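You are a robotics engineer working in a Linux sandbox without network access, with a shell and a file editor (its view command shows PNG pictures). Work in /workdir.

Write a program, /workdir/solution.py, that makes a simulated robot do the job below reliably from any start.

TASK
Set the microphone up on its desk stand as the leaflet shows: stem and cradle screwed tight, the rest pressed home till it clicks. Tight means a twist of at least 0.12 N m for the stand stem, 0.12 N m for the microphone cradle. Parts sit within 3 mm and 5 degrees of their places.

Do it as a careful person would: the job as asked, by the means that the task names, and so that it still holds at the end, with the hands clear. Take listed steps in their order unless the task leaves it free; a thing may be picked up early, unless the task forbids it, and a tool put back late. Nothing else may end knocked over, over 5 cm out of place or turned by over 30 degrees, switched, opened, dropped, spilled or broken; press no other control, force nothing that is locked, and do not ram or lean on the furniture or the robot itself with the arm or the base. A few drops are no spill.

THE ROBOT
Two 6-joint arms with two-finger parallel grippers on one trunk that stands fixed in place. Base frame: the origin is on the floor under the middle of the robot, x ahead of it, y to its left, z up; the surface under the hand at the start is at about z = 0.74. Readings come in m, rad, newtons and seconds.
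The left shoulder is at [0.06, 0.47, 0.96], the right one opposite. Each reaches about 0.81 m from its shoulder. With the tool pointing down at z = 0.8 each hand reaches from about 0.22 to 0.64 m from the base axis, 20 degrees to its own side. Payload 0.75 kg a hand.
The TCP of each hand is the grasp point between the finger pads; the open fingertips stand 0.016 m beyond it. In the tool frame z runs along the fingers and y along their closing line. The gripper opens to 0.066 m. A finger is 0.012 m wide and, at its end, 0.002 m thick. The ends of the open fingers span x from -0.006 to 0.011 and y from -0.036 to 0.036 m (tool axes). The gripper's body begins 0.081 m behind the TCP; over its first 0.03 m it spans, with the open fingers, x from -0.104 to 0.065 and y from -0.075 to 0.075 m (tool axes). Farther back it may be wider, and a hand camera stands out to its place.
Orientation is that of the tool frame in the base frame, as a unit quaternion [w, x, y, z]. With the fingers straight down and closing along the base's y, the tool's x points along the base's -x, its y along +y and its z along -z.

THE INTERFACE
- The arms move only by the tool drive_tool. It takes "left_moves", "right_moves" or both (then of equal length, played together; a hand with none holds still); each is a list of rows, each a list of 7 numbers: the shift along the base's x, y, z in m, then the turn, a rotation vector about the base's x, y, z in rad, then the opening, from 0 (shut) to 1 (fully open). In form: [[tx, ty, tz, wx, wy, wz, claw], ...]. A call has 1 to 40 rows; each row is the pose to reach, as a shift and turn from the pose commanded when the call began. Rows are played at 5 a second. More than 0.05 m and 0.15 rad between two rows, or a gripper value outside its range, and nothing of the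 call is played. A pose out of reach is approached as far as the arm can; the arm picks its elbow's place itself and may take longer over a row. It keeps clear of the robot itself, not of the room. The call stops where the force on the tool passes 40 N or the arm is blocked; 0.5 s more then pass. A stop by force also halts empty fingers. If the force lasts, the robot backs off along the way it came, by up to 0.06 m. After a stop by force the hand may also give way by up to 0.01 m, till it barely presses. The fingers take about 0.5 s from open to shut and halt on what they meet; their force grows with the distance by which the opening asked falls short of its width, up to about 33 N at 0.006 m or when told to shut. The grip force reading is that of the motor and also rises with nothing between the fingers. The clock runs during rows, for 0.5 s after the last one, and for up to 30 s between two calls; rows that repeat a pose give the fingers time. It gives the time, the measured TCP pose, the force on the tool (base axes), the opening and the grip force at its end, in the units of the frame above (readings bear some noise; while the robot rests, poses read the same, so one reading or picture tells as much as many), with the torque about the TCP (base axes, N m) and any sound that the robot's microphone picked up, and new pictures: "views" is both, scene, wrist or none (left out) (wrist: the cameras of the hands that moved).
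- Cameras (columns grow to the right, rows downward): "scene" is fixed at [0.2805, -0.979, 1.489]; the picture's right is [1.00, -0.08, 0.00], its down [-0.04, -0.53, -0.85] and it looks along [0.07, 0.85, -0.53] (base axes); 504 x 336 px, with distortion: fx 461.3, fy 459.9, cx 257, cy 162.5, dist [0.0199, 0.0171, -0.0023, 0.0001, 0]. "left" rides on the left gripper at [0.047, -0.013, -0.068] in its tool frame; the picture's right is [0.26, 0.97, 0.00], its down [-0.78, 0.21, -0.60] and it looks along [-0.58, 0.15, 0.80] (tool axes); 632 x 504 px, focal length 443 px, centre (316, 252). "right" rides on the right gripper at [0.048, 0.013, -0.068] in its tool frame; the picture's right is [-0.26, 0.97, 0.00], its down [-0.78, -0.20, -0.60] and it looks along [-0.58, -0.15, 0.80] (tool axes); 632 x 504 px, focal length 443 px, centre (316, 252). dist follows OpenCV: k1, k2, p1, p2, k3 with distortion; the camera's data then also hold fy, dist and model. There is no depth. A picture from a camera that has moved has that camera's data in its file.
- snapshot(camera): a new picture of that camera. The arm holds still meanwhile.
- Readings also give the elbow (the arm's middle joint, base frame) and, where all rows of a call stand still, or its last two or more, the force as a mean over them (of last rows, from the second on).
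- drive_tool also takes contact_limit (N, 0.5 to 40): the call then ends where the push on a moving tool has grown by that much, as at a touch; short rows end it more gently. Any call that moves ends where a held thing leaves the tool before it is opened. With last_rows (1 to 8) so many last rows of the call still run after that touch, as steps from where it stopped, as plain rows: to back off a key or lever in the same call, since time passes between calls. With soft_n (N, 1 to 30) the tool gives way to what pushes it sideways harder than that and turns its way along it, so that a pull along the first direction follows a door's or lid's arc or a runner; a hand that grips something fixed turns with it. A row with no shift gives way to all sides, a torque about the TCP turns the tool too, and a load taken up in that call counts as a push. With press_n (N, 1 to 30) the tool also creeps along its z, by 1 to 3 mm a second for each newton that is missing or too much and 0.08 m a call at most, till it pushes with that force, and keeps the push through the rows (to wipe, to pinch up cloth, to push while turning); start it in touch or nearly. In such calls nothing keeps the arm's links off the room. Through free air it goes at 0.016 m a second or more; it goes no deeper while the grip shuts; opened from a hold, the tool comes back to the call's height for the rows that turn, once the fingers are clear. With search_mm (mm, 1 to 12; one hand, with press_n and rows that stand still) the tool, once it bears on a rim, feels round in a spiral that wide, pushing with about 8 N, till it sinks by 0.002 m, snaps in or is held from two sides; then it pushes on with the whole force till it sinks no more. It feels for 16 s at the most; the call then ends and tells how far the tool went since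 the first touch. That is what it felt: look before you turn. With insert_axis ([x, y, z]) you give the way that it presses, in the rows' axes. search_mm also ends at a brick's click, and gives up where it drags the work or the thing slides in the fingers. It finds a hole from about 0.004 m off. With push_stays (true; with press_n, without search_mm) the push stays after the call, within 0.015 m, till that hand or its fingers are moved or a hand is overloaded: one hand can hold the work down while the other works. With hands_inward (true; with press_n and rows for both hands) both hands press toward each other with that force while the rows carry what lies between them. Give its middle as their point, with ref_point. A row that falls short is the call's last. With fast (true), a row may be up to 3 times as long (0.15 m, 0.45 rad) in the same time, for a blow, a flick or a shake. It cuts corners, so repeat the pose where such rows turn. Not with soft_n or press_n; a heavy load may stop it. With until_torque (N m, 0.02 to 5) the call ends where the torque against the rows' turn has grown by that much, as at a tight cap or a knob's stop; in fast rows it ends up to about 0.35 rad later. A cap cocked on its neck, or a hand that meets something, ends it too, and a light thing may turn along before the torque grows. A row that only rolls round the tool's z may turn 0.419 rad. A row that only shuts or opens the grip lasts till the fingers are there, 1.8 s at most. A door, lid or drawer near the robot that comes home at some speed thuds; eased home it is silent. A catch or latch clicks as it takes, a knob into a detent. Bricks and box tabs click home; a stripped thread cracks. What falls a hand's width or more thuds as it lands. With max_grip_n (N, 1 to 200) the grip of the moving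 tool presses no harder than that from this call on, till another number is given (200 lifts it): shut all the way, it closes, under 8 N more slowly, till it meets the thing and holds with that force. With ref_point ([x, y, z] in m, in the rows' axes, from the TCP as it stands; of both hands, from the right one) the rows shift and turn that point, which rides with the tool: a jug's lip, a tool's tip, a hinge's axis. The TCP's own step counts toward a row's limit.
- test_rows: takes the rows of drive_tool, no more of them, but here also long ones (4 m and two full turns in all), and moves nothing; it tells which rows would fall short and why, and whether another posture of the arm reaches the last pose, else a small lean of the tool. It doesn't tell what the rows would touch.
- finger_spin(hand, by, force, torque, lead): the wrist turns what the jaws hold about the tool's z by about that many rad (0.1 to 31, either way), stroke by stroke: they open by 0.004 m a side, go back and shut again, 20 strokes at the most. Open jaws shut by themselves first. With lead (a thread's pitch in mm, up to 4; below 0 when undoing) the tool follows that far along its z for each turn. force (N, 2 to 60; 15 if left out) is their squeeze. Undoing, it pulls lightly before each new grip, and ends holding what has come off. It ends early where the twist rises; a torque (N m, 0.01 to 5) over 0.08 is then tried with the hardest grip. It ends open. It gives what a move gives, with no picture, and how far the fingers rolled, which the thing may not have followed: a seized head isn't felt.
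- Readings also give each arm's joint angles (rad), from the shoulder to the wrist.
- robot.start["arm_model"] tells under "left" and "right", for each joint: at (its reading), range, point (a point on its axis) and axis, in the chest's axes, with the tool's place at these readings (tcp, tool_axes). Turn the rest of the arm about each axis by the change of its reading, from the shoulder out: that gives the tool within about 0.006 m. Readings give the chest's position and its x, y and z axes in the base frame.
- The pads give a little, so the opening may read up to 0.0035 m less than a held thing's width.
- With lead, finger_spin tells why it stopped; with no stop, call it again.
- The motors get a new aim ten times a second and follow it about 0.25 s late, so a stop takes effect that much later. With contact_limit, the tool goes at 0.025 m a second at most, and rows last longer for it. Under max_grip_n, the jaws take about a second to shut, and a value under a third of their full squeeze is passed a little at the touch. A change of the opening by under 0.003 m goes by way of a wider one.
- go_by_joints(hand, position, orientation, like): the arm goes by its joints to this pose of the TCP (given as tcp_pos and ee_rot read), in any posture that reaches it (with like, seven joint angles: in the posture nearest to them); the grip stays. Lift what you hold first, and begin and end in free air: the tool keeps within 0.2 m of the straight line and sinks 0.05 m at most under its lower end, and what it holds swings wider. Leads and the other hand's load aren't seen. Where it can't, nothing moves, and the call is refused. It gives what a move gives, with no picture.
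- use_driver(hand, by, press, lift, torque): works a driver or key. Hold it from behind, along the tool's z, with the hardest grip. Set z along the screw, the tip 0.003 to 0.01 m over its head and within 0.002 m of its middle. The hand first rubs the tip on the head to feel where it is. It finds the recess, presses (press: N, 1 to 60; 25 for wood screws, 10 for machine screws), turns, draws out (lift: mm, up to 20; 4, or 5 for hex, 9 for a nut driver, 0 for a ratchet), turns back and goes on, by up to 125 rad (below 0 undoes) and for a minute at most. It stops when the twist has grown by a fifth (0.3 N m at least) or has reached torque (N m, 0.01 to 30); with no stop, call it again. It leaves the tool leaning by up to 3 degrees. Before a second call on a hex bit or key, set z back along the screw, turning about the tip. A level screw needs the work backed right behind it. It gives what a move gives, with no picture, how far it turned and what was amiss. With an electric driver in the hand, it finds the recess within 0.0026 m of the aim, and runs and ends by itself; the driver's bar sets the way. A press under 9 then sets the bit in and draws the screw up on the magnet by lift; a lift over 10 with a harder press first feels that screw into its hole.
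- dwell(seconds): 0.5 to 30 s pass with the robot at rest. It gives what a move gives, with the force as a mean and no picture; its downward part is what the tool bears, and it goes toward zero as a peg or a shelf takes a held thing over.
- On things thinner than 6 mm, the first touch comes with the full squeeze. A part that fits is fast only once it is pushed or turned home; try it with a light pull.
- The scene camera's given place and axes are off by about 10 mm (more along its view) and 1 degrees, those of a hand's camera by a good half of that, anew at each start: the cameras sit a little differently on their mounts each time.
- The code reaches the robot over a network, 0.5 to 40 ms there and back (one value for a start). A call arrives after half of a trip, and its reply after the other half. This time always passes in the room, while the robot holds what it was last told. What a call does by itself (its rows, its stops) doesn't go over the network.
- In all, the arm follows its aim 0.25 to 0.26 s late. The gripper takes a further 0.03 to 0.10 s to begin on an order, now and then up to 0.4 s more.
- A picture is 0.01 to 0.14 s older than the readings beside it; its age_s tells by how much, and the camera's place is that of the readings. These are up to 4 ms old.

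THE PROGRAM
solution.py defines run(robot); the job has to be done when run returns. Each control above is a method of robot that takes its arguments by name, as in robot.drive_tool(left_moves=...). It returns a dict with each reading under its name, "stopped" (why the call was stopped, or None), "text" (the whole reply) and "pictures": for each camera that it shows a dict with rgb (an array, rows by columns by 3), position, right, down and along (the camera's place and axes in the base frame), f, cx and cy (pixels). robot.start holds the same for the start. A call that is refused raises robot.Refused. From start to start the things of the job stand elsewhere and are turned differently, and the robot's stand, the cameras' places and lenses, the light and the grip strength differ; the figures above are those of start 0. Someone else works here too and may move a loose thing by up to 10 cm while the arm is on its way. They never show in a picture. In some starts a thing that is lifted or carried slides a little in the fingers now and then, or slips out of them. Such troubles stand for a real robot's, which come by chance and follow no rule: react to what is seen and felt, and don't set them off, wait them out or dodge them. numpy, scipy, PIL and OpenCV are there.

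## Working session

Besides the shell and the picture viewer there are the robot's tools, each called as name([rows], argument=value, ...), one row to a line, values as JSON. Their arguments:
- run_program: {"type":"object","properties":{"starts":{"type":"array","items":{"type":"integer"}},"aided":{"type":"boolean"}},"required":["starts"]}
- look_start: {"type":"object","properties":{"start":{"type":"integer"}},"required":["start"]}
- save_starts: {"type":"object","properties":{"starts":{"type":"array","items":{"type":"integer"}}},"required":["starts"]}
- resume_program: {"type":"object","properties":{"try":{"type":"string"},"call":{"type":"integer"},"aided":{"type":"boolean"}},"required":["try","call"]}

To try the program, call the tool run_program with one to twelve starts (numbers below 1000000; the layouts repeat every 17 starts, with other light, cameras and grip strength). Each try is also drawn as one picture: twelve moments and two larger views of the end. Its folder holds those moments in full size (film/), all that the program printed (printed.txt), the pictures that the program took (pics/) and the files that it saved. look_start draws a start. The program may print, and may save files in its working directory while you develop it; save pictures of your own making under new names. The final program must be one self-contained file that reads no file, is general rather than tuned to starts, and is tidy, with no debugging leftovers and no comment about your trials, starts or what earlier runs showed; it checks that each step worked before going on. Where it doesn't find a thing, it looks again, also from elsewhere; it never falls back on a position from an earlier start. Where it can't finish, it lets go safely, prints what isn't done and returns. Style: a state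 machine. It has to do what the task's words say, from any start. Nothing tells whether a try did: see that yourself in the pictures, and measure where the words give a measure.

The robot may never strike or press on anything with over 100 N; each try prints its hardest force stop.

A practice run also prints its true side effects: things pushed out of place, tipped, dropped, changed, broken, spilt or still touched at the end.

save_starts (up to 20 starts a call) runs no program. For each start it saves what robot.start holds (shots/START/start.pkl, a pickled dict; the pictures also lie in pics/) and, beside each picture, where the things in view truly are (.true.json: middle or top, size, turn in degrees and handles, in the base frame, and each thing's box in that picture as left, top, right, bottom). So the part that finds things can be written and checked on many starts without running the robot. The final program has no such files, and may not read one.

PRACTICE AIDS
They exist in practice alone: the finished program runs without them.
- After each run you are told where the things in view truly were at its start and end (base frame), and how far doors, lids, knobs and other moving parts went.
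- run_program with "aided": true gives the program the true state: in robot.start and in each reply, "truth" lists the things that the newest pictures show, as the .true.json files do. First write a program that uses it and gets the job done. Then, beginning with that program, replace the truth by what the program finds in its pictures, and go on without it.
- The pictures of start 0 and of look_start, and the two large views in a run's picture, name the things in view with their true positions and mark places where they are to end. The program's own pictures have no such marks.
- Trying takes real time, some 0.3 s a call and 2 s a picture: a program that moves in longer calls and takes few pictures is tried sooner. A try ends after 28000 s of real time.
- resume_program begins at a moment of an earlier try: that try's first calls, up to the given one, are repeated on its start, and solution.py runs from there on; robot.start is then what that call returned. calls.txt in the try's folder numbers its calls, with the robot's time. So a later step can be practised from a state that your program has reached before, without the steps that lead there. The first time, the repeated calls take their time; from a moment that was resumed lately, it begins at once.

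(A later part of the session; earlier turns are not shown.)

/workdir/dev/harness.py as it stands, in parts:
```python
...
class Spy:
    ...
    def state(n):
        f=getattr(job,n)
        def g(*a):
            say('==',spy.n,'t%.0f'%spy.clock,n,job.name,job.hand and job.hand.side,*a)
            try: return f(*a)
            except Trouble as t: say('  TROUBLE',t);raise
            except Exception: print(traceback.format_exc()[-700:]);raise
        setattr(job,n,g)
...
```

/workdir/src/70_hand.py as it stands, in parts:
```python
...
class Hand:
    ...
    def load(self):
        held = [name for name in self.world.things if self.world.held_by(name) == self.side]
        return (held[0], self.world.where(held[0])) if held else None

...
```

run_program(starts=[73,74,75,76,78,79,80,81])

```text
start 73: the program ran to its end; ended at 801 s after 422 calls; force stops 0; side effects: none; picture: runs/052_start73/film.png
truly, at the start (base frame, m): stand stem middle [0.496, -0.011, 0.78], turned -37.0 degrees; microphone cradle middle [0.575, -0.226, 0.763], turned 5.0 degrees; microphone body middle [0.328, -0.008, 0.799], turned -114.0 degrees; mesh grille middle [0.3, -0.227, 0.766], turned 59.0 degrees; pop shield middle [0.579, -0.045, 0.869], turned -56.0 degrees; thumb nut middle [0.456, 0.277, 0.892], turned -90.0 degrees; new valve middle [0.45, 0.17, 0.791], turned -90.0 degrees; stand base middle [0.44, -0.128, 0.758], turned -90.0 degrees; valve holder middle [0.45, 0.17, 0.751], turned -90.0 degrees; valve guard middle [0.456, 0.345, 0.859], turned -90.0 degrees; cassette album middle [0.435, -0.485, 0.774], turned -22.0 degrees; preamp gain knob middle [0.413, 0.281, 0.764], turned to -140.0 degrees (shut -140.0, open 140.0); shield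 holder middle [0.579, -0.045, 0.752], turned -56.0 degrees; valve middle [0.456, 0.371, 0.828], turned -90.0 degrees; thumb nut middle [0.456, 0.413, 0.892], turned -90.0 degrees
truly, at the end (base frame, m): stand stem middle [0.44, -0.128, 0.801], turned 1.0 degrees; microphone cradle middle [0.44, -0.128, 0.854], turned 16.0 degrees; microphone body middle [0.44, -0.128, 0.91], turned -166.0 degrees; mesh grille middle [0.44, -0.128, 0.962], turned -21.0 degrees; pop shield middle [0.432, -0.187, 0.882], turned -97.0 degrees; thumb nut middle [0.456, 0.413, 0.892], turned -90.0 degrees; valve guard middle [0.456, 0.345, 0.859], turned -90.0 degrees; thumb nut middle [0.456, 0.277, 0.892], turned -90.0 degrees; milky valve middle [0.456, 0.319, 0.828], turned -90.0 degrees; cassette album middle [0.435, -0.485, 0.774], turned -22.0 degrees; scrap tray middle [0.47, 0.525, 0.754], turned -88.0 degrees; valve preamp middle [0.48, 0.345, 0.817], turned -90.0 degrees; preamp gain knob middle [0.413, 0.281, 0.764], turned to -140.0 degrees (shut -140.0, open 140.0); brown mailer left lid wing middle [0.451, -0.625, 0.741], turned to 0.0 degrees (shut 90.0, open 0.0); brown mailer middle [0.265, -0.73, 0.741], turned -90.0 degrees
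truly, parts that move: preamp gain knob turns from -140 (shut) to 140 (open) degrees: -140 at the start, -140 to -140 on the way, -140 at the end; brown mailer left lid wing turns from 90 (shut) to 0 (open) degrees: 0 at the start, 0 to 0 on the way, 0 at the end; brown mailer left inner wall turns from 90 (shut) to 0 (open) degrees: 0 at the start, 0 to 0 on the way, 0 at the end; brown mailer left wall top turns from 90 (shut) to 0 (open) degrees: 0 at the start, 0 to 0 on the way, 0 at the end; brown mailer left outer wall turns from 90 (shut) to 0 (open) degrees: -0 at the start, -0 to -0 on the way, -0 at the end; brown mailer left front ear turns from 90 (shut) to 0 (open) degrees: -0 at the start, -0 to -0 on the way, -0 at the end; brown mailer left back ear turns from 90 (shut) to 0 (open) degrees: 0 at the start, 0 to 0 on the way, 0 at the end
The microphone is set up.
422 calls, cpu 92, 498 MB ['done', 'done', 'done', 'done', 'done']

start 74: the program ran to its end; ended at 795 s after 435 calls; force stops 0; side effects: none; picture: runs/052_start74/film.png
truly, at the start (base frame, m): stand stem middle [0.535, 0.212, 0.78], turned -17.0 degrees; microphone cradle middle [0.588, -0.049, 0.763], turned 168.0 degrees; microphone body middle [0.625, -0.136, 0.799], turned 174.0 degrees; mesh grille middle [0.328, -0.178, 0.766], turned -19.0 degrees; pop shield middle [0.468, 0.143, 0.869], turned -70.0 degrees; stand base middle [0.44, -0.028, 0.758], turned -90.0 degrees; new valve middle [0.45, 0.27, 0.791], turned -90.0 degrees; shield holder middle [0.468, 0.143, 0.752], turned -70.0 degrees; valve holder middle [0.45, 0.27, 0.751], turned -90.0 degrees; valve guard middle [0.456, 0.445, 0.859], turned -90.0 degrees; cassette album middle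 [0.435, -0.385, 0.774], turned -22.0 degrees; milky valve middle [0.456, 0.419, 0.828], turned -90.0 degrees
truly, at the end (base frame, m): stand stem middle [0.438, -0.021, 0.801], turned -6.0 degrees; microphone cradle middle [0.438, -0.021, 0.854], turned 164.0 degrees; microphone body middle [0.438, -0.021, 0.91], turned -154.0 degrees; mesh grille middle [0.438, -0.021, 0.962], turned -108.0 degrees; pop shield middle [0.439, -0.081, 0.882], turned -90.0 degrees; brown mailer left inner wall middle [0.265, -0.423, 0.741], turned to 0.0 degrees (shut 90.0, open 0.0); brown mailer left front ear middle [0.172, -0.52, 0.741], turned to -0.0 degrees (shut 90.0, open 0.0); cassette album middle [0.435, -0.385, 0.774], turned -22.0 degrees; preamp gain knob middle [0.413, 0.381, 0.764], turned to -140.0 degrees (shut -140.0, open 140.0); valve preamp middle [0.48, 0.445, 0.817], turned -90.0 degrees; brown mailer front wall middle [0.171, -0.63, 0.741], turned to -0.0 degrees (shut 90.0, open 0.0); brown mailer left lid wing middle [0.451, -0.525, 0.741], turned to 0.0 degrees (shut 90.0, open 0.0); new valve middle [0.45, 0.27, 0.791], turned -90.0 degrees; brown mailer lid middle [0.451, -0.63, 0.741], turned to -0.0 degrees (shut 90.0, open 0.0)
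truly, parts that move: preamp gain knob turns from -140 (shut) to 140 (open) degrees: -140 at the start, -140 to -140 on the way, -140 at the end; brown mailer left lid wing turns from 90 (shut) to 0 (open) degrees: 0 at the start, 0 to 0 on the way, 0 at the end; brown mailer left inner wall turns from 90 (shut) to 0 (open) degrees: 0 at the start, 0 to 0 on the way, 0 at the end; brown mailer lid turns from 90 (shut) to 0 (open) degrees: -0 at the start, -0 to -0 on the way, -0 at the end; brown mailer left back ear turns from 90 (shut) to 0 (open) degrees: 0 at the start, 0 to 0 on the way, 0 at the end; brown mailer left wall top turns from 90 (shut) to 0 (open) degrees: 0 at the start, 0 to 0 on the way, 0 at the end; brown mailer left outer wall turns from 90 (shut) to 0 (open) degrees: -0 at the start, -0 to -0 on the way, -0 at the end; brown mailer left front ear turns from 90 (shut) to 0 (open) degrees: -0 at the start, -0 to -0 on the way, -0 at the end
The microphone is set up.
435 calls, cpu 86, 501 MB ['done', 'done', 'done', 'done', 'done']

start 75: the program ran to its end; ended at 875 s after 520 calls; force stops 0; side effects: none; picture: runs/052_start75/film.png
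truly, at the start (base frame, m): stand stem middle [0.496, -0.196, 0.78], turned 165.0 degrees; microphone cradle middle [0.523, 0.114, 0.763], turned 15.0 degrees; microphone body middle [0.335, 0.076, 0.799], turned -157.0 degrees; mesh grille middle [0.315, -0.097, 0.766], turned -105.0 degrees; pop shield middle [0.414, 0.107, 0.869], turned -31.0 degrees; shield holder middle [0.414, 0.107, 0.752], turned -31.0 degrees; stand base middle [0.44, -0.028, 0.758], turned -90.0 degrees; new valve middle [0.45, 0.27, 0.791], turned -90.0 degrees; valve holder middle [0.45, 0.27, 0.751], turned -90.0 degrees; cassette album middle [0.435, -0.385, 0.774], turned -22.0 degrees
truly, at the end (base frame, m): stand stem middle [0.429, -0.035, 0.801], turned -173.0 degrees; microphone cradle middle [0.429, -0.035, 0.854], turned 58.0 degrees; microphone body middle [0.429, -0.035, 0.91], turned -145.0 degrees; mesh grille middle [0.429, -0.035, 0.962], turned -170.0 degrees; pop shield middle [0.431, -0.095, 0.882], turned -88.0 degrees; thumb nut middle [0.456, 0.513, 0.892], turned -90.0 degrees; thumb nut middle [0.456, 0.377, 0.892], turned -90.0 degrees; valve guard middle [0.456, 0.445, 0.859], turned -90.0 degrees; valve middle [0.456, 0.471, 0.828], turned -90.0 degrees; milky valve middle [0.456, 0.419, 0.828], turned -90.0 degrees; brown mailer left inner wall middle [0.265, -0.423, 0.741], turned to 0.0 degrees (shut 90.0, open 0.0); brown mailer left back ear middle [0.358, -0.52, 0.741], turned to 0.0 degrees (shut 90.0, open 0.0); cassette album middle [0.435, -0.385, 0.774], turned -22.0 degrees; preamp gain knob middle [0.413, 0.381, 0.764], turned to -140.0 degrees (shut -140.0, open 140.0); valve preamp middle [0.48, 0.445, 0.817], turned -90.0 degrees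; brown mailer left lid wing middle [0.451, -0.525, 0.741], turned to 0.0 degrees (shut 90.0, open 0.0)
truly, parts that move: brown mailer left lid wing turns from 90 (shut) to 0 (open) degrees: 0 at the start, 0 to 0 on the way, 0 at the end; brown mailer left inner wall turns from 90 (shut) to 0 (open) degrees: 0 at the start, 0 to 0 on the way, 0 at the end; preamp gain knob turns from -140 (shut) to 140 (open) degrees: -140 at the start, -140 to -140 on the way, -140 at the end; brown mailer left wall top turns from 90 (shut) to 0 (open) degrees: 0 at the start, 0 to 0 on the way, 0 at the end; brown mailer left outer wall turns from 90 (shut) to 0 (open) degrees: -0 at the start, -0 to -0 on the way, -0 at the end; brown mailer left front ear turns from 90 (shut) to 0 (open) degrees: -0 at the start, -0 to -0 on the way, -0 at the end; brown mailer left back ear turns from 90 (shut) to 0 (open) degrees: 0 at the start, 0 to 0 on the way, 0 at the end; brown mailer back wall turns from 90 (shut) to 0 (open) degrees: -0 at the start, -0 to -0 on the way, -0 at the end
Trouble: the grille is not where it was
The microphone is set up.
520 calls, cpu 98, 498 MB ['done', 'done', 'done', 'done', 'done']

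start 76: the program ran to its end; ended at 826 s after 436 calls; force stops 0; side effects: none; picture: runs/052_start76/film.png
truly, at the start (base frame, m): stand stem middle [0.443, -0.104, 0.78], turned 54.0 degrees; microphone cradle middle [0.339, 0.019, 0.763], turned 153.0 degrees; microphone body middle [0.423, 0.128, 0.799], turned -54.0 degrees; mesh grille middle [0.543, 0.016, 0.766], turned 132.0 degrees; pop shield middle [0.574, 0.101, 0.869], turned -39.0 degrees; stand base middle [0.44, 0.022, 0.758], turned -90.0 degrees; cassette album middle [0.435, -0.335, 0.774], turned -22.0 degrees; brown mailer left inner wall middle [0.265, -0.373, 0.741], turned to 0.0 degrees (shut 90.0, open 0.0); new valve middle [0.45, 0.32, 0.791], turned -90.0 degrees; shield holder middle [0.574, 0.101, 0.752], turned -39.0 degrees; valve holder middle [0.45, 0.32, 0.751], turned -90.0 degrees
truly, at the end (base frame, m): stand stem middle [0.434, 0.037, 0.801], turned 71.0 degrees; microphone cradle middle [0.434, 0.037, 0.854], turned 146.0 degrees; microphone body middle [0.434, 0.037, 0.91], turned -27.0 degrees; mesh grille middle [0.434, 0.037, 0.962], turned 93.0 degrees; pop shield middle [0.437, -0.023, 0.882], turned -87.0 degrees; thumb nut middle [0.456, 0.427, 0.892], turned -90.0 degrees; thumb nut middle [0.456, 0.563, 0.892], turned -90.0 degrees; valve guard middle [0.456, 0.495, 0.859], turned -90.0 degrees; milky valve middle [0.456, 0.469, 0.828], turned -90.0 degrees; valve middle [0.456, 0.521, 0.828], turned -90.0 degrees; brown mailer left back ear middle [0.358, -0.47, 0.741], turned to 0.0 degrees (shut 90.0, open 0.0); brown mailer left inner wall middle [0.265, -0.373, 0.741], turned to 0.0 degrees (shut 90.0, open 0.0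); preamp gain knob middle [0.413, 0.431, 0.764], turned to -140.0 degrees (shut -140.0, open 140.0); brown mailer back wall middle [0.359, -0.58, 0.741], turned to -0.0 degrees (shut 90.0, open 0.0); cassette album middle [0.435, -0.335, 0.774], turned -22.0 degrees; new valve middle [0.45, 0.32, 0.791], turned -90.0 degrees
truly, parts that move: brown mailer left inner wall turns from 90 (shut) to 0 (open) degrees: 0 at the start, 0 to 0 on the way, 0 at the end; preamp gain knob turns from -140 (shut) to 140 (open) degrees: -140 at the start, -140 to -140 on the way, -140 at the end; brown mailer left back ear turns from 90 (shut) to 0 (open) degrees: 0 at the start, 0 to 0 on the way, 0 at the end; brown mailer left lid wing turns from 90 (shut) to 0 (open) degrees: 0 at the start, 0 to 0 on the way, 0 at the end; brown mailer lid turns from 90 (shut) to 0 (open) degrees: -0 at the start, -0 to -0 on the way, -0 at the end; brown mailer tuck flap turns from 90 (shut) to 0 (open) degrees: -0 at the start, -0 to -0 on the way, -0 at the end; brown mailer back wall turns from 90 (shut) to 0 (open) degrees: -0 at the start, -0 to -0 on the way, -0 at the end; brown mailer left outer wall turns from 90 (shut) to 0 (open) degrees: -0 at the start, -0 to -0 on the way, -0 at the end
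Trouble: the cradle is not where it was
The microphone is set up.
436 calls, cpu 101, 504 MB ['done', 'done', 'done', 'done', 'done']

start 78: the program ran to its end; ended at 844 s after 446 calls; force stops 0; side effects: none; picture: runs/052_start78/film.png
truly, at the start (base frame, m): stand stem middle [0.576, 0.062, 0.78], turned -5.0 degrees; microphone cradle middle [0.562, -0.182, 0.763], turned -75.0 degrees; microphone body middle [0.379, -0.181, 0.799], turned 117.0 degrees; mesh grille middle [0.305, -0.075, 0.766], turned -112.0 degrees; pop shield middle [0.425, 0.097, 0.869], turned -60.0 degrees; new valve middle [0.45, 0.22, 0.791], turned -90.0 degrees; shield holder middle [0.425, 0.097, 0.752], turned -60.0 degrees; valve holder middle [0.45, 0.22, 0.751], turned -90.0 degrees; stand base middle [0.44, -0.078, 0.758], turned -90.0 degrees; valve guard middle [0.456, 0.395, 0.859], turned -90.0 degrees; milky valve middle [0.456, 0.369, 0.828], turned -90.0 degrees; preamp gain knob middle [0.413, 0.331, 0.764], turned to -140.0 degrees (shut -140.0, open 140.0); cassette album middle [0.435, -0.435, 0.774], turned -22.0 degrees; valve preamp middle [0.48, 0.395, 0.817], turned -90.0 degrees
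truly, at the end (base frame, m): stand stem middle [0.433, -0.076, 0.801], turned 32.0 degrees; microphone cradle middle [0.433, -0.076, 0.854], turned 9.0 degrees; microphone body middle [0.433, -0.076, 0.91], turned 161.0 degrees; mesh grille middle [0.433, -0.076, 0.962], turned -163.0 degrees; pop shield middle [0.432, -0.136, 0.882], turned -92.0 degrees; thumb nut middle [0.456, 0.463, 0.892], turned -90.0 degrees; valve guard middle [0.456, 0.395, 0.859], turned -90.0 degrees; thumb nut middle [0.456, 0.327, 0.892], turned -90.0 degrees; valve middle [0.456, 0.421, 0.828], turned -90.0 degrees; milky valve middle [0.456, 0.369, 0.828], turned -90.0 degrees; cassette album middle [0.435, -0.435, 0.774], turned -22.0 degrees; preamp gain knob middle [0.413, 0.331, 0.764], turned to -140.0 degrees (shut -140.0, open 140.0); valve preamp middle [0.48, 0.395, 0.817], turned -90.0 degrees; brown mailer left lid wing middle [0.451, -0.575, 0.741], turned to 0.0 degrees (shut 90.0, open 0.0); scrap tray middle [0.47, 0.575, 0.754], turned -88.0 degrees
truly, parts that move: preamp gain knob turns from -140 (shut) to 140 (open) degrees: -140 at the start, -140 to -140 on the way, -140 at the end; brown mailer left lid wing turns from 90 (shut) to 0 (open) degrees: 0 at the start, 0 to 0 on the way, 0 at the end; brown mailer left inner wall turns from 90 (shut) to 0 (open) degrees: 0 at the start, 0 to 0 on the way, 0 at the end; brown mailer tuck flap turns from 90 (shut) to 0 (open) degrees: -0 at the start, -0 to -0 on the way, -0 at the end; brown mailer left outer wall turns from 90 (shut) to 0 (open) degrees: -0 at the start, -0 to -0 on the way, -0 at the end; brown mailer left back ear turns from 90 (shut) to 0 (open) degrees: 0 at the start, 0 to 0 on the way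, 0 at the end; brown mailer back wall turns from 90 (shut) to 0 (open) degrees: -0 at the start, -0 to -0 on the way, -0 at the end; brown mailer left wall top turns from 90 (shut) to 0 (open) degrees: 0 at the start, 0 to 0 on the way, 0 at the end
Trouble: the stem is not where it was
The microphone is set up.
446 calls, cpu 95, 496 MB ['done', 'done', 'done', 'done', 'done']

start 79: the program ran to its end; ended at 779 s after 414 calls; force stops 0; side effects: none; picture: runs/052_start79/film.png
truly, at the start (base frame, m): stand stem middle [0.336, -0.197, 0.78], turned 71.0 degrees; microphone cradle middle [0.588, -0.213, 0.763], turned -63.0 degrees; microphone body middle [0.443, -0.204, 0.799], turned -64.0 degrees; mesh grille middle [0.575, 0.024, 0.766], turned -119.0 degrees; pop shield middle [0.447, 0.076, 0.869], turned -7.0 degrees; shield holder middle [0.447, 0.076, 0.752], turned -7.0 degrees; new valve middle [0.45, 0.22, 0.791], turned -90.0 degrees; stand base middle [0.44, -0.078, 0.758], turned -90.0 degrees; thumb nut middle [0.456, 0.327, 0.892], turned -90.0 degrees; valve holder middle [0.45, 0.22, 0.751], turned -90.0 degrees; cassette album middle [0.435, -0.435, 0.774], turned -22.0 degrees; brown mailer left inner wall middle [0.265, -0.473, 0.741], turned to 0.0 degrees (shut 90.0, open 0.0); milky valve middle [0.456, 0.369, 0.828], turned -90.0 degrees; preamp gain knob middle [0.413, 0.331, 0.764], turned to -140.0 degrees (shut -140.0, open 140.0); valve guard middle [0.456, 0.395, 0.859], turned -90.0 degrees; brown mailer left wall top middle [0.265, -0.513, 0.741], turned to 0.0 degrees (shut 90.0, open 0.0)
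truly, at the end (base frame, m): stand stem middle [0.438, -0.07, 0.801], turned 72.0 degrees; microphone cradle middle [0.438, -0.07, 0.854], turned -53.0 degrees; microphone body middle [0.438, -0.07, 0.91], turned -14.0 degrees; mesh grille middle [0.438, -0.07, 0.962], turned -99.0 degrees; pop shield middle [0.438, -0.13, 0.882], turned -90.0 degrees; thumb nut middle [0.456, 0.463, 0.892], turned -90.0 degrees; valve guard middle [0.456, 0.395, 0.859], turned -90.0 degrees; thumb nut middle [0.456, 0.327, 0.892], turned -90.0 degrees; milky valve middle [0.456, 0.369, 0.828], turned -90.0 degrees; cassette album middle [0.435, -0.435, 0.774], turned -22.0 degrees; preamp gain knob middle [0.413, 0.331, 0.764], turned to -140.0 degrees (shut -140.0, open 140.0); valve preamp middle [0.48, 0.395, 0.817], turned -90.0 degrees; brown mailer left lid wing middle [0.451, -0.575, 0.741], turned to 0.0 degrees (shut 90.0, open 0.0); scrap tray middle [0.47, 0.575, 0.754], turned -88.0 degrees
truly, parts that move: brown mailer left inner wall turns from 90 (shut) to 0 (open) degrees: 0 at the start, 0 to 0 on the way, 0 at the end; preamp gain knob turns from -140 (shut) to 140 (open) degrees: -140 at the start, -140 to -140 on the way, -140 at the end; brown mailer left wall top turns from 90 (shut) to 0 (open) degrees: 0 at the start, 0 to 0 on the way, 0 at the end; brown mailer left outer wall turns from 90 (shut) to 0 (open) degrees: -0 at the start, -0 to -0 on the way, -0 at the end; brown mailer left back ear turns from 90 (shut) to 0 (open) degrees: 0 at the start, 0 to 0 on the way, 0 at the end; brown mailer left lid wing turns from 90 (shut) to 0 (open) degrees: 0 at the start, 0 to 0 on the way, 0 at the end; brown mailer lid turns from 90 (shut) to 0 (open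) degrees: -0 at the start, -0 to -0 on the way, -0 at the end; brown mailer left front ear turns from 90 (shut) to 0 (open) degrees: -0 at the start, -0 to -0 on the way, -0 at the end
The microphone is set up.
414 calls, cpu 88, 494 MB ['done', 'done', 'done', 'done', 'done']

start 80: the program ran to its end; ended at 932 s after 431 calls; force stops 0; side effects: mic body is still touched; picture: runs/052_start80/film.png
truly, at the start (base frame, m): stand stem middle [0.315, 0.055, 0.78], turned -27.0 degrees; microphone cradle middle [0.561, -0.055, 0.763], turned -27.0 degrees; microphone body middle [0.483, 0.14, 0.799], turned 121.0 degrees; mesh grille middle [0.292, 0.14, 0.766], turned 41.0 degrees; pop shield middle [0.451, 0.211, 0.869], turned -67.0 degrees; thumb nut middle [0.456, 0.427, 0.892], turned -90.0 degrees; new valve middle [0.45, 0.32, 0.791], turned -90.0 degrees; valve guard middle [0.456, 0.495, 0.859], turned -90.0 degrees; milky valve middle [0.456, 0.469, 0.828], turned -90.0 degrees; valve holder middle [0.45, 0.32, 0.751], turned -90.0 degrees; shield holder middle [0.451, 0.211, 0.752], turned -67.0 degrees; preamp gain knob middle [0.413, 0.431, 0.764], turned to -140.0 degrees (shut -140.0, open 140.0); stand base middle [0.44, 0.022, 0.758], turned -90.0 degrees; thumb nut middle [0.456, 0.563, 0.892], turned -90.0 degrees; valve middle [0.456, 0.521, 0.828], turned -90.0 degrees; valve preamp middle [0.48, 0.495, 0.817], turned -90.0 degrees
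truly, at the end (base frame, m): stand stem middle [0.434, 0.036, 0.801], turned -31.0 degrees; microphone cradle middle [0.434, 0.036, 0.854], turned 0.0 degrees; mesh grille middle [0.253, 0.148, 0.766], turned 45.0 degrees; pop shield middle [0.451, 0.211, 0.869], turned -67.0 degrees; thumb nut middle [0.456, 0.427, 0.892], turned -90.0 degrees; thumb nut middle [0.456, 0.563, 0.892], turned -90.0 degrees; valve guard middle [0.456, 0.495, 0.859], turned -90.0 degrees; milky valve middle [0.456, 0.469, 0.828], turned -90.0 degrees; valve middle [0.456, 0.521, 0.828], turned -90.0 degrees; brown mailer left outer wall middle [0.265, -0.454, 0.741], turned to -0.0 degrees (shut 90.0, open 0.0); brown mailer left wall top middle [0.265, -0.413, 0.741], turned to 0.0 degrees (shut 90.0, open 0.0); preamp gain knob middle [0.413, 0.431, 0.764], turned to -140.0 degrees (shut -140.0, open 140.0); brown mailer left back ear middle [0.358, -0.47, 0.741], turned to 0.0 degrees (shut 90.0, open 0.0); brown mailer middle [0.265, -0.58, 0.741], turned -90.0 degrees; brown mailer left inner wall middle [0.265, -0.373, 0.741], turned to 0.0 degrees (shut 90.0, open 0.0); brown mailer back wall middle [0.359, -0.58, 0.741], turned to -0.0 degrees (shut 90.0, open 0.0)
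truly, parts that move: preamp gain knob turns from -140 (shut) to 140 (open) degrees: -140 at the start, -140 to -140 on the way, -140 at the end; brown mailer left inner wall turns from 90 (shut) to 0 (open) degrees: 0 at the start, 0 to 0 on the way, 0 at the end; brown mailer left outer wall turns from 90 (shut) to 0 (open) degrees: -0 at the start, -0 to -0 on the way, -0 at the end; brown mailer left wall top turns from 90 (shut) to 0 (open) degrees: 0 at the start, 0 to 0 on the way, 0 at the end; brown mailer left front ear turns from 90 (shut) to 0 (open) degrees: -0 at the start, -0 to -0 on the way, -0 at the end; brown mailer front wall turns from 90 (shut) to 0 (open) degrees: -0 at the start, -0 to -0 on the way, -0 at the end; brown mailer left back ear turns from 90 (shut) to 0 (open) degrees: 0 at the start, 0 to 0 on the way, 0 at the end; brown mailer left lid wing turns from 90 (shut) to 0 (open) degrees: 0 at the start, 0 to 0 on the way, 0 at the end
Trouble: the left hand was stopped: stopped in row 11 (left hand): the held thing left the tool; the commanded pose is now the measured one
Trouble: the body cannot be found
Trouble: the body cannot be found
Trouble: the body cannot be found
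Not done: the body is not put on; the grille is not put on; the shield is not put on.
431 calls, cpu 187, 692 MB ['done', 'done', 'not put on', 'not put on', 'not put on']

start 81: the program ran to its end; ended at 859 s after 486 calls; force stops 0; side effects: none; picture: runs/052_start81/film.png
truly, at the start (base frame, m): stand stem middle [0.441, -0.124, 0.78], turned -164.0 degrees; microphone cradle middle [0.367, -0.112, 0.763], turned 107.0 degrees; microphone body middle [0.596, -0.134, 0.799], turned -121.0 degrees; mesh grille middle [0.341, 0.177, 0.766], turned 114.0 degrees; pop shield middle [0.501, 0.163, 0.869], turned -22.0 degrees; cassette album middle [0.435, -0.335, 0.774], turned -22.0 degrees; brown mailer left inner wall middle [0.265, -0.373, 0.741], turned to 0.0 degrees (shut 90.0, open 0.0); stand base middle [0.44, 0.022, 0.758], turned -90.0 degrees; brown mailer left wall top middle [0.265, -0.413, 0.741], turned to 0.0 degrees (shut 90.0, open 0.0); new valve middle [0.45, 0.32, 0.791], turned -90.0 degrees; thumb nut middle [0.456, 0.427, 0.892], turned -90.0 degrees; brown mailer left outer wall middle [0.265, -0.454, 0.741], turned to -0.0 degrees (shut 90.0, open 0.0); shield holder middle [0.501, 0.163, 0.752], turned -22.0 degrees; brown mailer left back ear middle [0.358, -0.47, 0.741], turned to 0.0 degrees (shut 90.0, open 0.0); valve holder middle [0.45, 0.32, 0.751], turned -90.0 degrees
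truly, at the end (base frame, m): stand stem middle [0.436, 0.033, 0.801], turned -150.0 degrees; microphone cradle middle [0.436, 0.033, 0.854], turned 82.0 degrees; microphone body middle [0.436, 0.033, 0.91], turned -22.0 degrees; mesh grille middle [0.436, 0.033, 0.962], turned 40.0 degrees; pop shield middle [0.436, -0.027, 0.882], turned -90.0 degrees; brown mailer left outer wall middle [0.265, -0.454, 0.741], turned to -0.0 degrees (shut 90.0, open 0.0); brown mailer left wall top middle [0.265, -0.413, 0.741], turned to 0.0 degrees (shut 90.0, open 0.0); brown mailer left back ear middle [0.358, -0.47, 0.741], turned to 0.0 degrees (shut 90.0, open 0.0); brown mailer left front ear middle [0.172, -0.47, 0.741], turned to -0.0 degrees (shut 90.0, open 0.0); brown mailer middle [0.265, -0.58, 0.741], turned -90.0 degrees; brown mailer left inner wall middle [0.265, -0.373, 0.741], turned to 0.0 degrees (shut 90.0, open 0.0); brown mailer back wall middle [0.359, -0.58, 0.741], turned to -0.0 degrees (shut 90.0, open 0.0); brown mailer front wall middle [0.171, -0.58, 0.741], turned to -0.0 degrees (shut 90.0, open 0.0); cassette album middle [0.435, -0.335, 0.774], turned -22.0 degrees; new valve middle [0.45, 0.32, 0.791], turned -90.0 degrees; brown mailer left lid wing middle [0.451, -0.475, 0.741], turned to 0.0 degrees (shut 90.0, open 0.0)
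truly, parts that move: brown mailer left inner wall turns from 90 (shut) to 0 (open) degrees: 0 at the start, 0 to 0 on the way, 0 at the end; brown mailer left wall top turns from 90 (shut) to 0 (open) degrees: 0 at the start, 0 to 0 on the way, 0 at the end; brown mailer left outer wall turns from 90 (shut) to 0 (open) degrees: -0 at the start, -0 to -0 on the way, -0 at the end; brown mailer left back ear turns from 90 (shut) to 0 (open) degrees: 0 at the start, 0 to 0 on the way, 0 at the end; brown mailer left lid wing turns from 90 (shut) to 0 (open) degrees: 0 at the start, 0 to 0 on the way, 0 at the end; brown mailer back wall turns from 90 (shut) to 0 (open) degrees: -0 at the start, -0 to -0 on the way, -0 at the end; brown mailer lid turns from 90 (shut) to 0 (open) degrees: -0 at the start, -0 to -0 on the way, -0 at the end; brown mailer tuck flap turns from 90 (shut) to 0 (open) degrees: -0 at the start, -0 to -0 on the way, -0 at the end
Trouble: the body is not where it was
Trouble: the body is not where it was
Trouble: the body is not where it was
The microphone is set up.
486 calls, cpu 107, 501 MB ['done', 'done', 'done', 'done', 'done']
```

View /workdir/runs/052_start80/film.png

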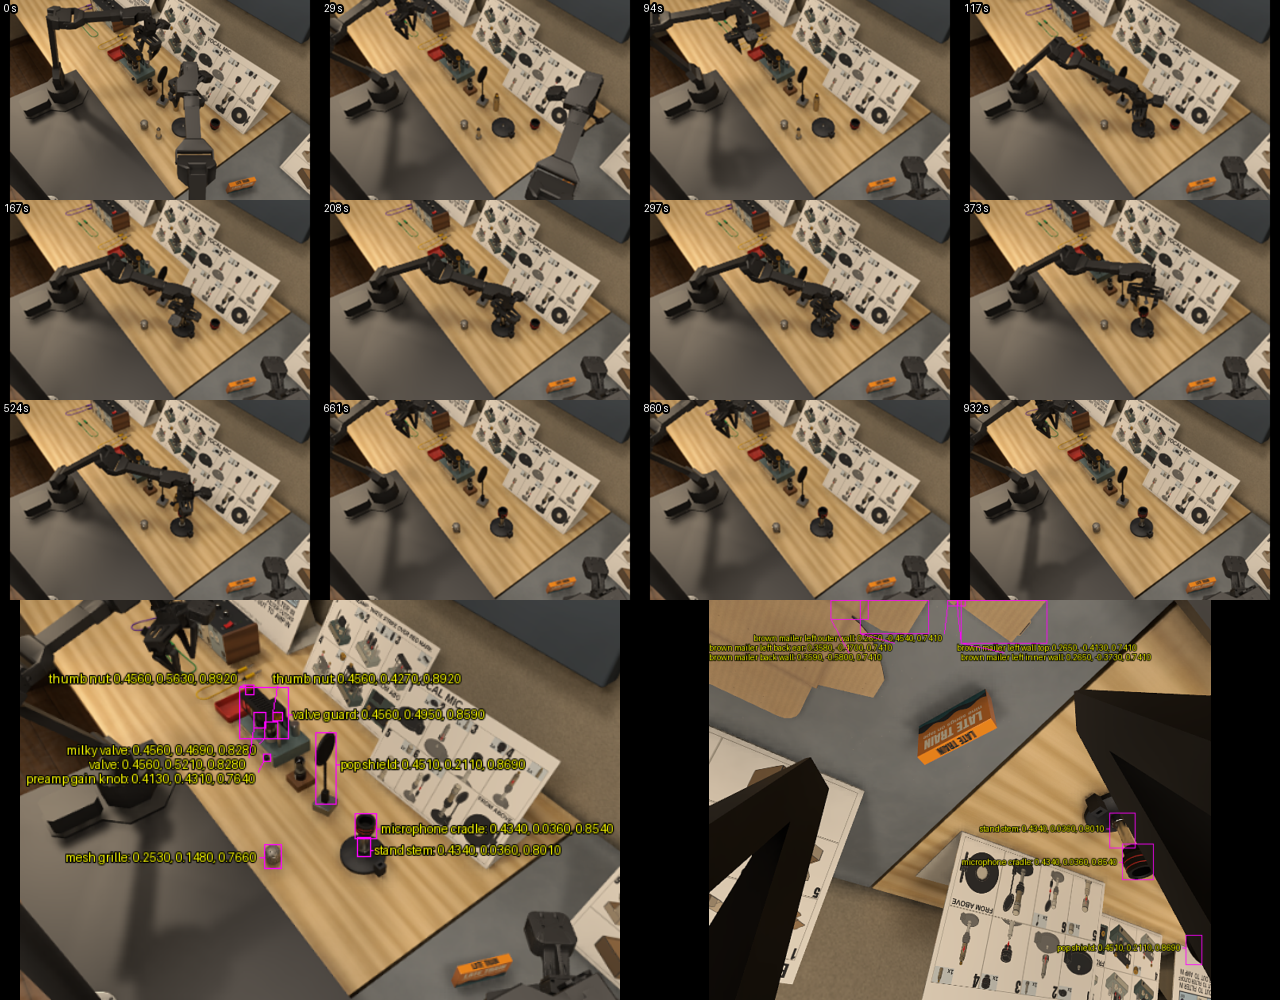

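```bash
cd /workdir/runs/052_start80; awk '/pick body/{f=1} f' log.txt | cut -c1-200 | head -120; ls film pics | head -150 | tr '\n' ' '
```

```text
== 293 t552 pick body right
  v56 c296 l body q0.47/220 d[ 0.2 -0.  -0. ][0. 0. 0.]
  shows body 1 0.47 [0.477 0.142 0.74 ] 0.0
  v57 c299 l body q0.46/210 d[-0.1 -0.1 -0. ][0. 0. 0.]
     grip w0.0286
  v58 c302 l body q0.46/199 d[-0.6  0.1  0.2][ 0.1 -0.2  0. ]
== 302 t564 carry body left
  ! 303 stopped in row 11 (left hand): the held thing left the tool; the commanded pose is now the measured one None
  TROUBLE the left hand was stopped: stopped in row 11 (left hand): the held thing left the tool; the commanded pose is now the measured one
== 303 t567 recover body left
     grip w0.0000
== 308 t575 find body left
  shows body 3 0.22 [0.426 0.05  0.776] 100.0
  shows body 5 0.27 [0.429 0.049 0.774] 100.0
  TROUBLE the body cannot be found
== 344 t675 recover body left
== 348 t684 find body left
  shows body 5 0.22 [0.426 0.038 0.872] 0.0
  shows body 5 0.24 [0.251 0.131 0.757] 95.0
  TROUBLE the body cannot be found
== 382 t781 recover body left
== 386 t790 find body left
  shows body 3 0.22 [0.249 0.184 0.77 ] 105.0
  shows body 3 0.23 [0.248 0.189 0.774] 106.0
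  shows body 3 0.21 [0.241 0.087 0.737] 73.0
  shows body 3 0.24 [0.248 0.189 0.774] 106.0
  shows body 3 0.22 [0.249 0.19  0.775] 107.0
  shows body 5 0.23 [0.423 0.059 0.777] 98.0
  TROUBLE the body cannot be found
== 425 t916 recover body left
== 429 t925 finish body left
film: 00_0s.png 01_29s.png 02_94s.png 03_117s.png 04_167s.png 05_208s.png 06_297s.png 07_373s.png 08_524s.png 09_661s.png 10_860s.png 11_932s.png  pics: 000_left.json 000_left.png 000_right.json 000_right.png 000_scene.json 000_scene.png 004_right.json 004_right.png 006_right.json 006_right.png 009_right.json 009_right.png 011_right.json 011_right.png 014_right.json 014_right.png 016_right.json 016_right.png 019_right.json 019_right.png 023_left.json 023_left.png 025_left.json 025_left.png 028_left.json 028_left.png 030_left.json 030_left.png 034_left.json 034_left.png 037_left.json 037_left.png 041_left.json 041_left.png 045_left.json 045_left.png 049_left.json 049_left.png 052_left.json 052_left.png 055_left.json 055_left.png 058_left.json 058_left.png 060_left.json 060_left.png 067_left.json 067_left.png 076_left.json 076_left.png 080_left.json 080_left.png 089_left.json 089_left.png 101_left.json 101_left.png 112_left.json 112_left.png 125_left.json 125_left.png 134_left.json 134_left.png 144_left.json 144_left.png 153_left.json 153_left.png 162_left.json 162_left.png 185_left.json 185_left.png 187_left.json 187_left.png 193_right.json 193_right.png 196_right.json 196_right.png 201_right.json 201_right.png 204_right.json 204_right.png 206_right.json 206_right.png 209_right.json 209_right.png 217_right.json 217_right.png 227_left.json 227_left.png 232_left.json 232_left.png 240_left.json 240_left.png 251_left.json 251_left.png 260_left.json 260_left.png 270_left.json 270_left.png 279_left.json 279_left.png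 290_left.json 290_left.png 299_left.json 299_left.png 307_left.json 307_left.png 331_left.json 331_left.png 334_left.json 334_left.png 337_left.json 337_left.png 340_left.json 340_left.png 343_left.json 343_left.png 354_left.json 354_left.png 356_left.json 356_left.png 358_left.json 358_left.png 361_right.json 361_right.png 363_right.json 363_right.png 365_right.json 365_right.png 367_right.json 367_right.png 371_left.json 371_left.png 373_left.json 373_left.png 375_left.json 
```

```bash
cd /workdir/runs/052_start80; ls pics/*.png | tail -50 | tr '\n' ' '; sed -n 296,312p calls.txt | cut -c1-260; cd /workdir; python - <<'EOF'
import glob,os
fs=sorted(glob.glob('runs/052_start80/pics/*left.png'))
print([os.path.basename(f) for f in fs[-30:]])
EOF
```

```text
pics/340_left.png pics/343_left.png pics/354_left.png pics/356_left.png pics/358_left.png pics/361_right.png pics/363_right.png pics/365_right.png pics/367_right.png pics/371_left.png pics/373_left.png pics/375_left.png pics/377_left.png pics/379_left.png pics/383_right.png pics/385_right.png pics/388_right.png pics/395_right.png pics/397_right.png pics/400_right.png pics/403_left.png pics/405_left.png pics/407_left.png pics/409_left.png pics/413_right.png pics/415_right.png pics/417_right.png pics/419_right.png pics/421_right.png pics/425_left.png pics/427_left.png pics/429_left.png pics/436_left.png pics/438_left.png pics/440_left.png pics/442_left.png pics/445_left.png pics/447_left.png pics/450_right.png pics/452_right.png pics/454_right.png pics/456_right.png pics/460_left.png pics/462_left.png pics/464_left.png pics/466_left.png pics/468_left.png pics/471_left.png pics/473_left.png pics/475_left.png 296 557.8 s snapshot
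297 559.2 s drive_tool
298 560.5 s drive_tool
299 560.5 s snapshot
300 561.9 s drive_tool
301 563.8 s drive_tool
302 563.9 s snapshot
303 567.1 s drive_tool
304 568.1 s drive_tool
305 570.2 s drive_tool
306 571.1 s drive_tool
307 572.5 s drive_tool
308 574.6 s drive_tool
309 576.5 s drive_tool
310 577.6 s drive_tool
311 582.8 s drive_tool
312 582.8 s snapshot
['343_left.png', '354_left.png', '356_left.png', '358_left.png', '371_left.png', '373_left.png', '375_left.png', '377_left.png', '379_left.png', '403_left.png', '405_left.png', '407_left.png', '409_left.png', '425_left.png', '427_left.png', '429_left.png', '436_left.png', '438_left.png', '440_left.png', '442_left.png', '445_left.png', '447_left.png', '460_left.png', '462_left.png', '464_left.png', '466_left.png', '468_left.png', '471_left.png', '473_left.png', '475_left.png']
```

```bash
cd /workdir; cat mont.py; R=runs/052_start80; python mont.py m1.png 3 0.7 1 $R/ov/056.jpg $R/ov/057.jpg $R/ov/058.jpg $R/pics/354_left.png $R/pics/356_left.png $R/pics/371_left.png
```

```text
import sys
from PIL import Image, ImageDraw
def mont(files,out,cols=3,scale=1.0,rot=0):
    ims=[Image.open(f).convert('RGB') for f in files]
    if rot: ims=[i.rotate(rot) for i in ims]
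    w=int(max(i.width for i in ims)*scale);h=int(max(i.height for i in ims)*scale)
    rows=(len(ims)+cols-1)//cols
    W=Image.new('RGB',(w*cols,h*rows))
    for k,(i,f) in enumerate(zip(ims,files)):
        i=i.resize((int(i.width*scale),int(i.height*scale)),Image.LANCZOS)
        ImageDraw.Draw(i).text((3,3),'/'.join(f.split('/')[-3:]),fill=(0,255,0))
        W.paste(i,(w*(k%cols),h*(k//cols)))
    W.save(out)
if __name__=='__main__':
    mont(sys.argv[5:],sys.argv[1],int(sys.argv[2]),float(sys.argv[3]),int(sys.argv[4]))
```

```bash
cd /workdir; R=runs/052_start80; python mont.py m1.png 3 0.7 0 $R/ov/056.jpg $R/ov/057.jpg $R/ov/058.jpg $R/ov/059.jpg $R/pics/354_left.png $R/pics/371_left.png 2>&1 | tail -1;  python mont.py m1.png 3 0.7 180 $R/pics/337_left.png $R/pics/340_left.png $R/pics/343_left.png $R/pics/354_left.png $R/pics/356_left.png $R/pics/371_left.png; python - <<'EOF'
import pickle,numpy as np
np.set_printoptions(precision=4,suppress=True,linewidth=170)
S=pickle.load(open('/workdir/runs/052_start80/state.pkl','rb'))
for i in range(299,312):
    n,k,r=S['log'][i]
    print(i+1,n,{a:(len(b),np.array(b)[-1]) if 'moves' in a else b for a,b in k.items()})
    print('    ',r.get('clock'),r.get('left_tcp_pos'),r.get('left_gripper_width'),r.get('left_finger_force'),r.get('left_wrist_force'),r.get('heard'),r.get('stopped'))
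print(np.array(S['log'][302][1]['left_moves']))
print(S['log'][302][2]['text'])
EOF
```

```text
FileNotFoundError: [Errno 2] No such file or directory: 'runs/052_start80/ov/059.jpg'
300 drive_tool {'left_moves': (2, array([0., 0., 0., 0., 0., 0., 0.]))}
     561.9 [0.4808, 0.1346, 0.8093] 0.0286 33.4 [-1.0, 1.0, 4.3] None None
301 drive_tool {'left_moves': (7, array([ 0.0028, -0.0038,  0.058 , -0.0229, -0.0275, -0.0015,  0.    ]))}
     563.8 [0.4796, 0.137, 0.842] 0.0286 32.2 [1.8, -0.5, -6.5] None None
302 snapshot {'camera': 'left'}
     None None None None None None None
303 drive_tool {'left_moves': (20, array([-0.0332, -0.0669,  0.1195,  0.1093,  0.0319, -1.7547,  0.    ]))}
     567.1 [0.471, 0.1028, 0.8968] 0.0 26.4 [2.8, -1.3, 2.2] None stopped in row 11 (left hand): the held thing left the tool; the commanded pose is now the measured one
304 drive_tool {'right_moves': (2, array([0., 0., 0., 0., 0., 0., 1.]))}
     568.1 [0.471, 0.103, 0.8964] 0.0 26.3 [2.4, -2.9, 2.0] None None
305 drive_tool {'right_moves': (8, array([-0.0118, -0.0137,  0.0882,  0.0074,  0.0063, -0.0122,  1.    ]))}
     570.2 [0.4711, 0.1032, 0.8959] 0.0 25.6 [1.4, -1.8, 2.0] None None
306 drive_tool {'left_moves': (2, array([0., 0., 0., 0., 0., 0., 0.]))}
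     571.1 [0.471, 0.1033, 0.8957] 0.0 25.7 [1.1, -1.4, 2.4] None None
307 drive_tool {'left_moves': (2, array([0.    , 0.    , 0.    , 0.    , 0.    , 0.    , 0.9091]))}
     572.5 [0.4712, 0.103, 0.8954] 0.0601 0.0 [2.5, -2.3, 2.5] None None
308 drive_tool {'left_moves': (8, array([-0.0147, -0.0075,  0.1102, -0.0315, -0.0323, -0.0076,  0.9091]))}
     574.6 [0.4589, 0.0968, 0.9876] 0.0601 0.0 [1.4, -1.0, -4.4] None None
309 drive_tool {'right_moves': (6, array([ 0.0119,  0.0137, -0.0881, -0.0126, -0.0078,  0.0096,  1.    ]))}
     576.5 [0.4589, 0.0963, 0.9922] 0.0601 0.0 [-1.4, 1.6, -4.2] None None
310 drive_tool {'left_moves': (2, array([0., 0., 0., 0., 0., 0., 1.]))}
     577.6 [0.4594, 0.0951, 0.9937] 0.0661 0.1 [9.2, -10.0, 1.7] None None
311 drive_tool {'left_moves': (22, array([-0.0569,  0.3319,  0.0141, -0.2031,  0.4064, -1.1743,  1.    ]))}
     582.8 [0.4044, 0.4263, 1.0173] 0.0661 0.1 [9.7, 0.0, 1.2] None None
312 snapshot {'camera': 'left'}
     None None None None None None None
[[-0.0011 -0.0002 -0.0025  0.0094  0.0107 -0.0277  0.    ]
 [-0.0018 -0.0028  0.0016  0.0135  0.0235 -0.0889  0.    ]
 [-0.0037 -0.0077  0.0079  0.0192  0.0412 -0.1836  0.    ]
 [-0.0049 -0.0117  0.0141  0.0244  0.0572 -0.277   0.    ]
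 [-0.0062 -0.0156  0.0205  0.029   0.0714 -0.3712  0.    ]
 [-0.0075 -0.0196  0.027   0.0333  0.0835 -0.4663  0.    ]
 [-0.009  -0.0235  0.0336  0.0373  0.0937 -0.5621  0.    ]
 [-0.0105 -0.0273  0.0402  0.0412  0.1018 -0.6587  0.    ]
 [-0.0121 -0.0312  0.047   0.045   0.1077 -0.756   0.    ]
 [-0.0138 -0.035   0.0538  0.0489  0.1113 -0.8539  0.    ]
 [-0.0156 -0.0388  0.0608  0.053   0.1127 -0.9524  0.    ]
 [-0.0175 -0.0425  0.0678  0.0574  0.1116 -1.0515  0.    ]
 [-0.0194 -0.0462  0.0749  0.0623  0.1081 -1.151   0.    ]
 [-0.0215 -0.0498  0.0821  0.0678  0.1021 -1.251   0.    ]
 [-0.0237 -0.0533  0.0894  0.074   0.0935 -1.3513  0.    ]
 [-0.0259 -0.0568  0.0968  0.0811  0.0823 -1.452   0.    ]
 [-0.0283 -0.0603  0.1043  0.0893  0.0683 -1.5528  0.    ]
 [-0.0307 -0.0636  0.1119  0.0986  0.0515 -1.6537  0.    ]
 [-0.0324 -0.0658  0.117   0.1056  0.0388 -1.721   0.    ]
 [-0.0332 -0.0669  0.1195  0.1093  0.0319 -1.7547  0.    ]]
clock: 567.1
left_tcp_pos: [0.471, 0.1028, 0.8968]
left_ee_rot: [0.093, 0.015, 0.995, 0.014]
left_wrist_force: [2.8, -1.3, 2.2]
left_wrist_torque: [0.02, 0.16, 0.03]
left_gripper_width: 0.0
left_finger_force: 26.4
left_joint angles: [0.784, 0.677, 0.0, 1.105, -0.157, 1.246, 0.792]
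left_elbow: [0.226, 0.3052, 1.156]
right_tcp_pos: [0.2619, -0.4849, 1.1091]
right_ee_rot: [0.093, -0.411, 0.907, 0.015]
right_wrist_force: [-0.5, 0.0, -0.7]
right_wrist_torque: [0.02, 0.0, 0.03]
right_gripper_width: 0.0661
right_finger_force: 0.2
right_joint angles: [-0.204, -0.595, 0.0, 1.951, 0.131, 1.651, -1.037]
right_elbow: [-0.0561, -0.4459, 1.2419]
left joints allow a turn about the tool's z of: [3.84, -2.269]
chest position: [0.0, -0.0001, 0.96]
chest axes: [[1.0, 0.0, 0.0], [0.0, 1.0, 0.0], [0.0, 0.0, 1.0]]
stopped in row 11 (left hand): the held thing left the tool; the commanded pose is now the measured one
```

View /workdir/m1.png

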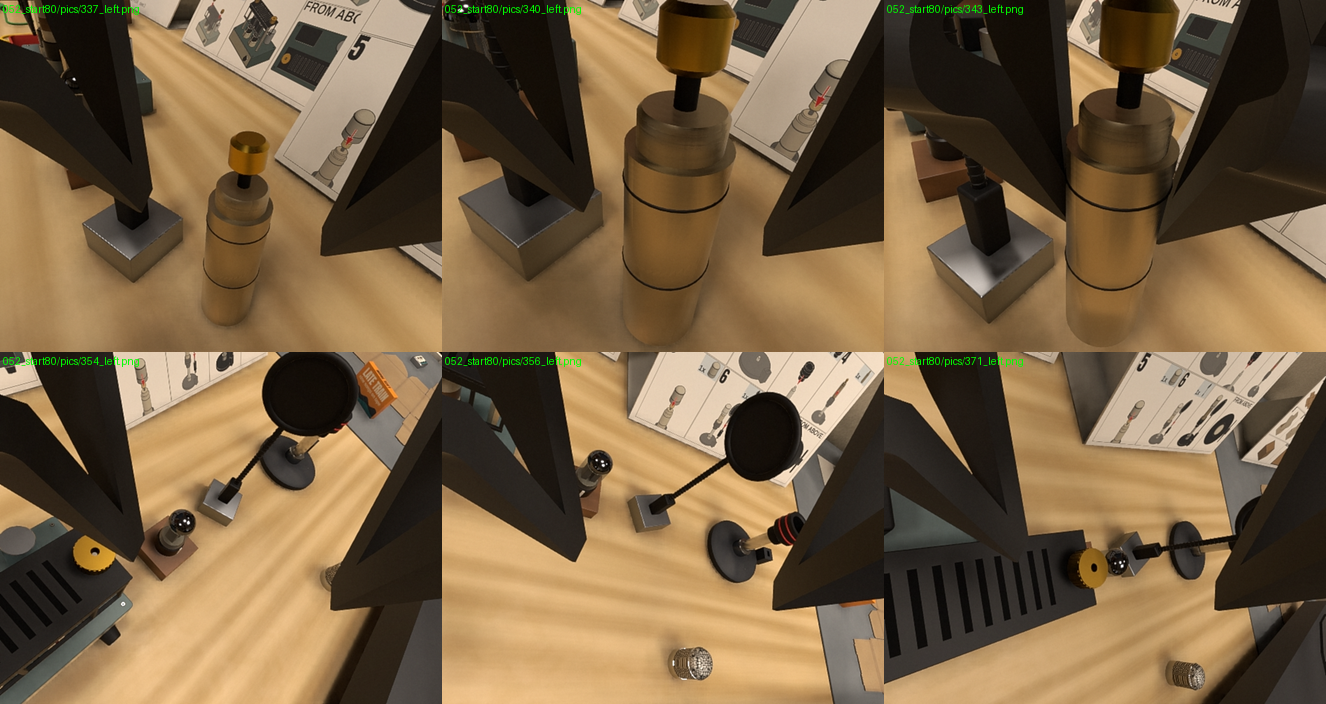

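```bash
cd /workdir; R=runs/052_start80; python - <<'EOF'
from PIL import Image
import numpy as np
ims=[Image.open('/workdir/runs/052_start80/film/'+f).convert('RGB') for f in ('08_524s.png','09_661s.png')]
print(ims[0].size)
W=Image.new('RGB',(ims[0].width*2,ims[0].height*4))
for k,i in enumerate(ims):
    a=(255*(np.array(i)/255.)**.6).astype(np.uint8)
    W.paste(Image.fromarray(a).resize((i.width*2,i.height*2),Image.LANCZOS),(0,k*i.height*2))
W.save('/workdir/m1.png')
EOF
python mont.py m2.png 4 0.5 180 $R/pics/{361,363,365,367,383,385,388,413}_right.png $R/pics/{373,375,377,379,403,405,407,409}_left.png
```

```text
(640, 400)
```

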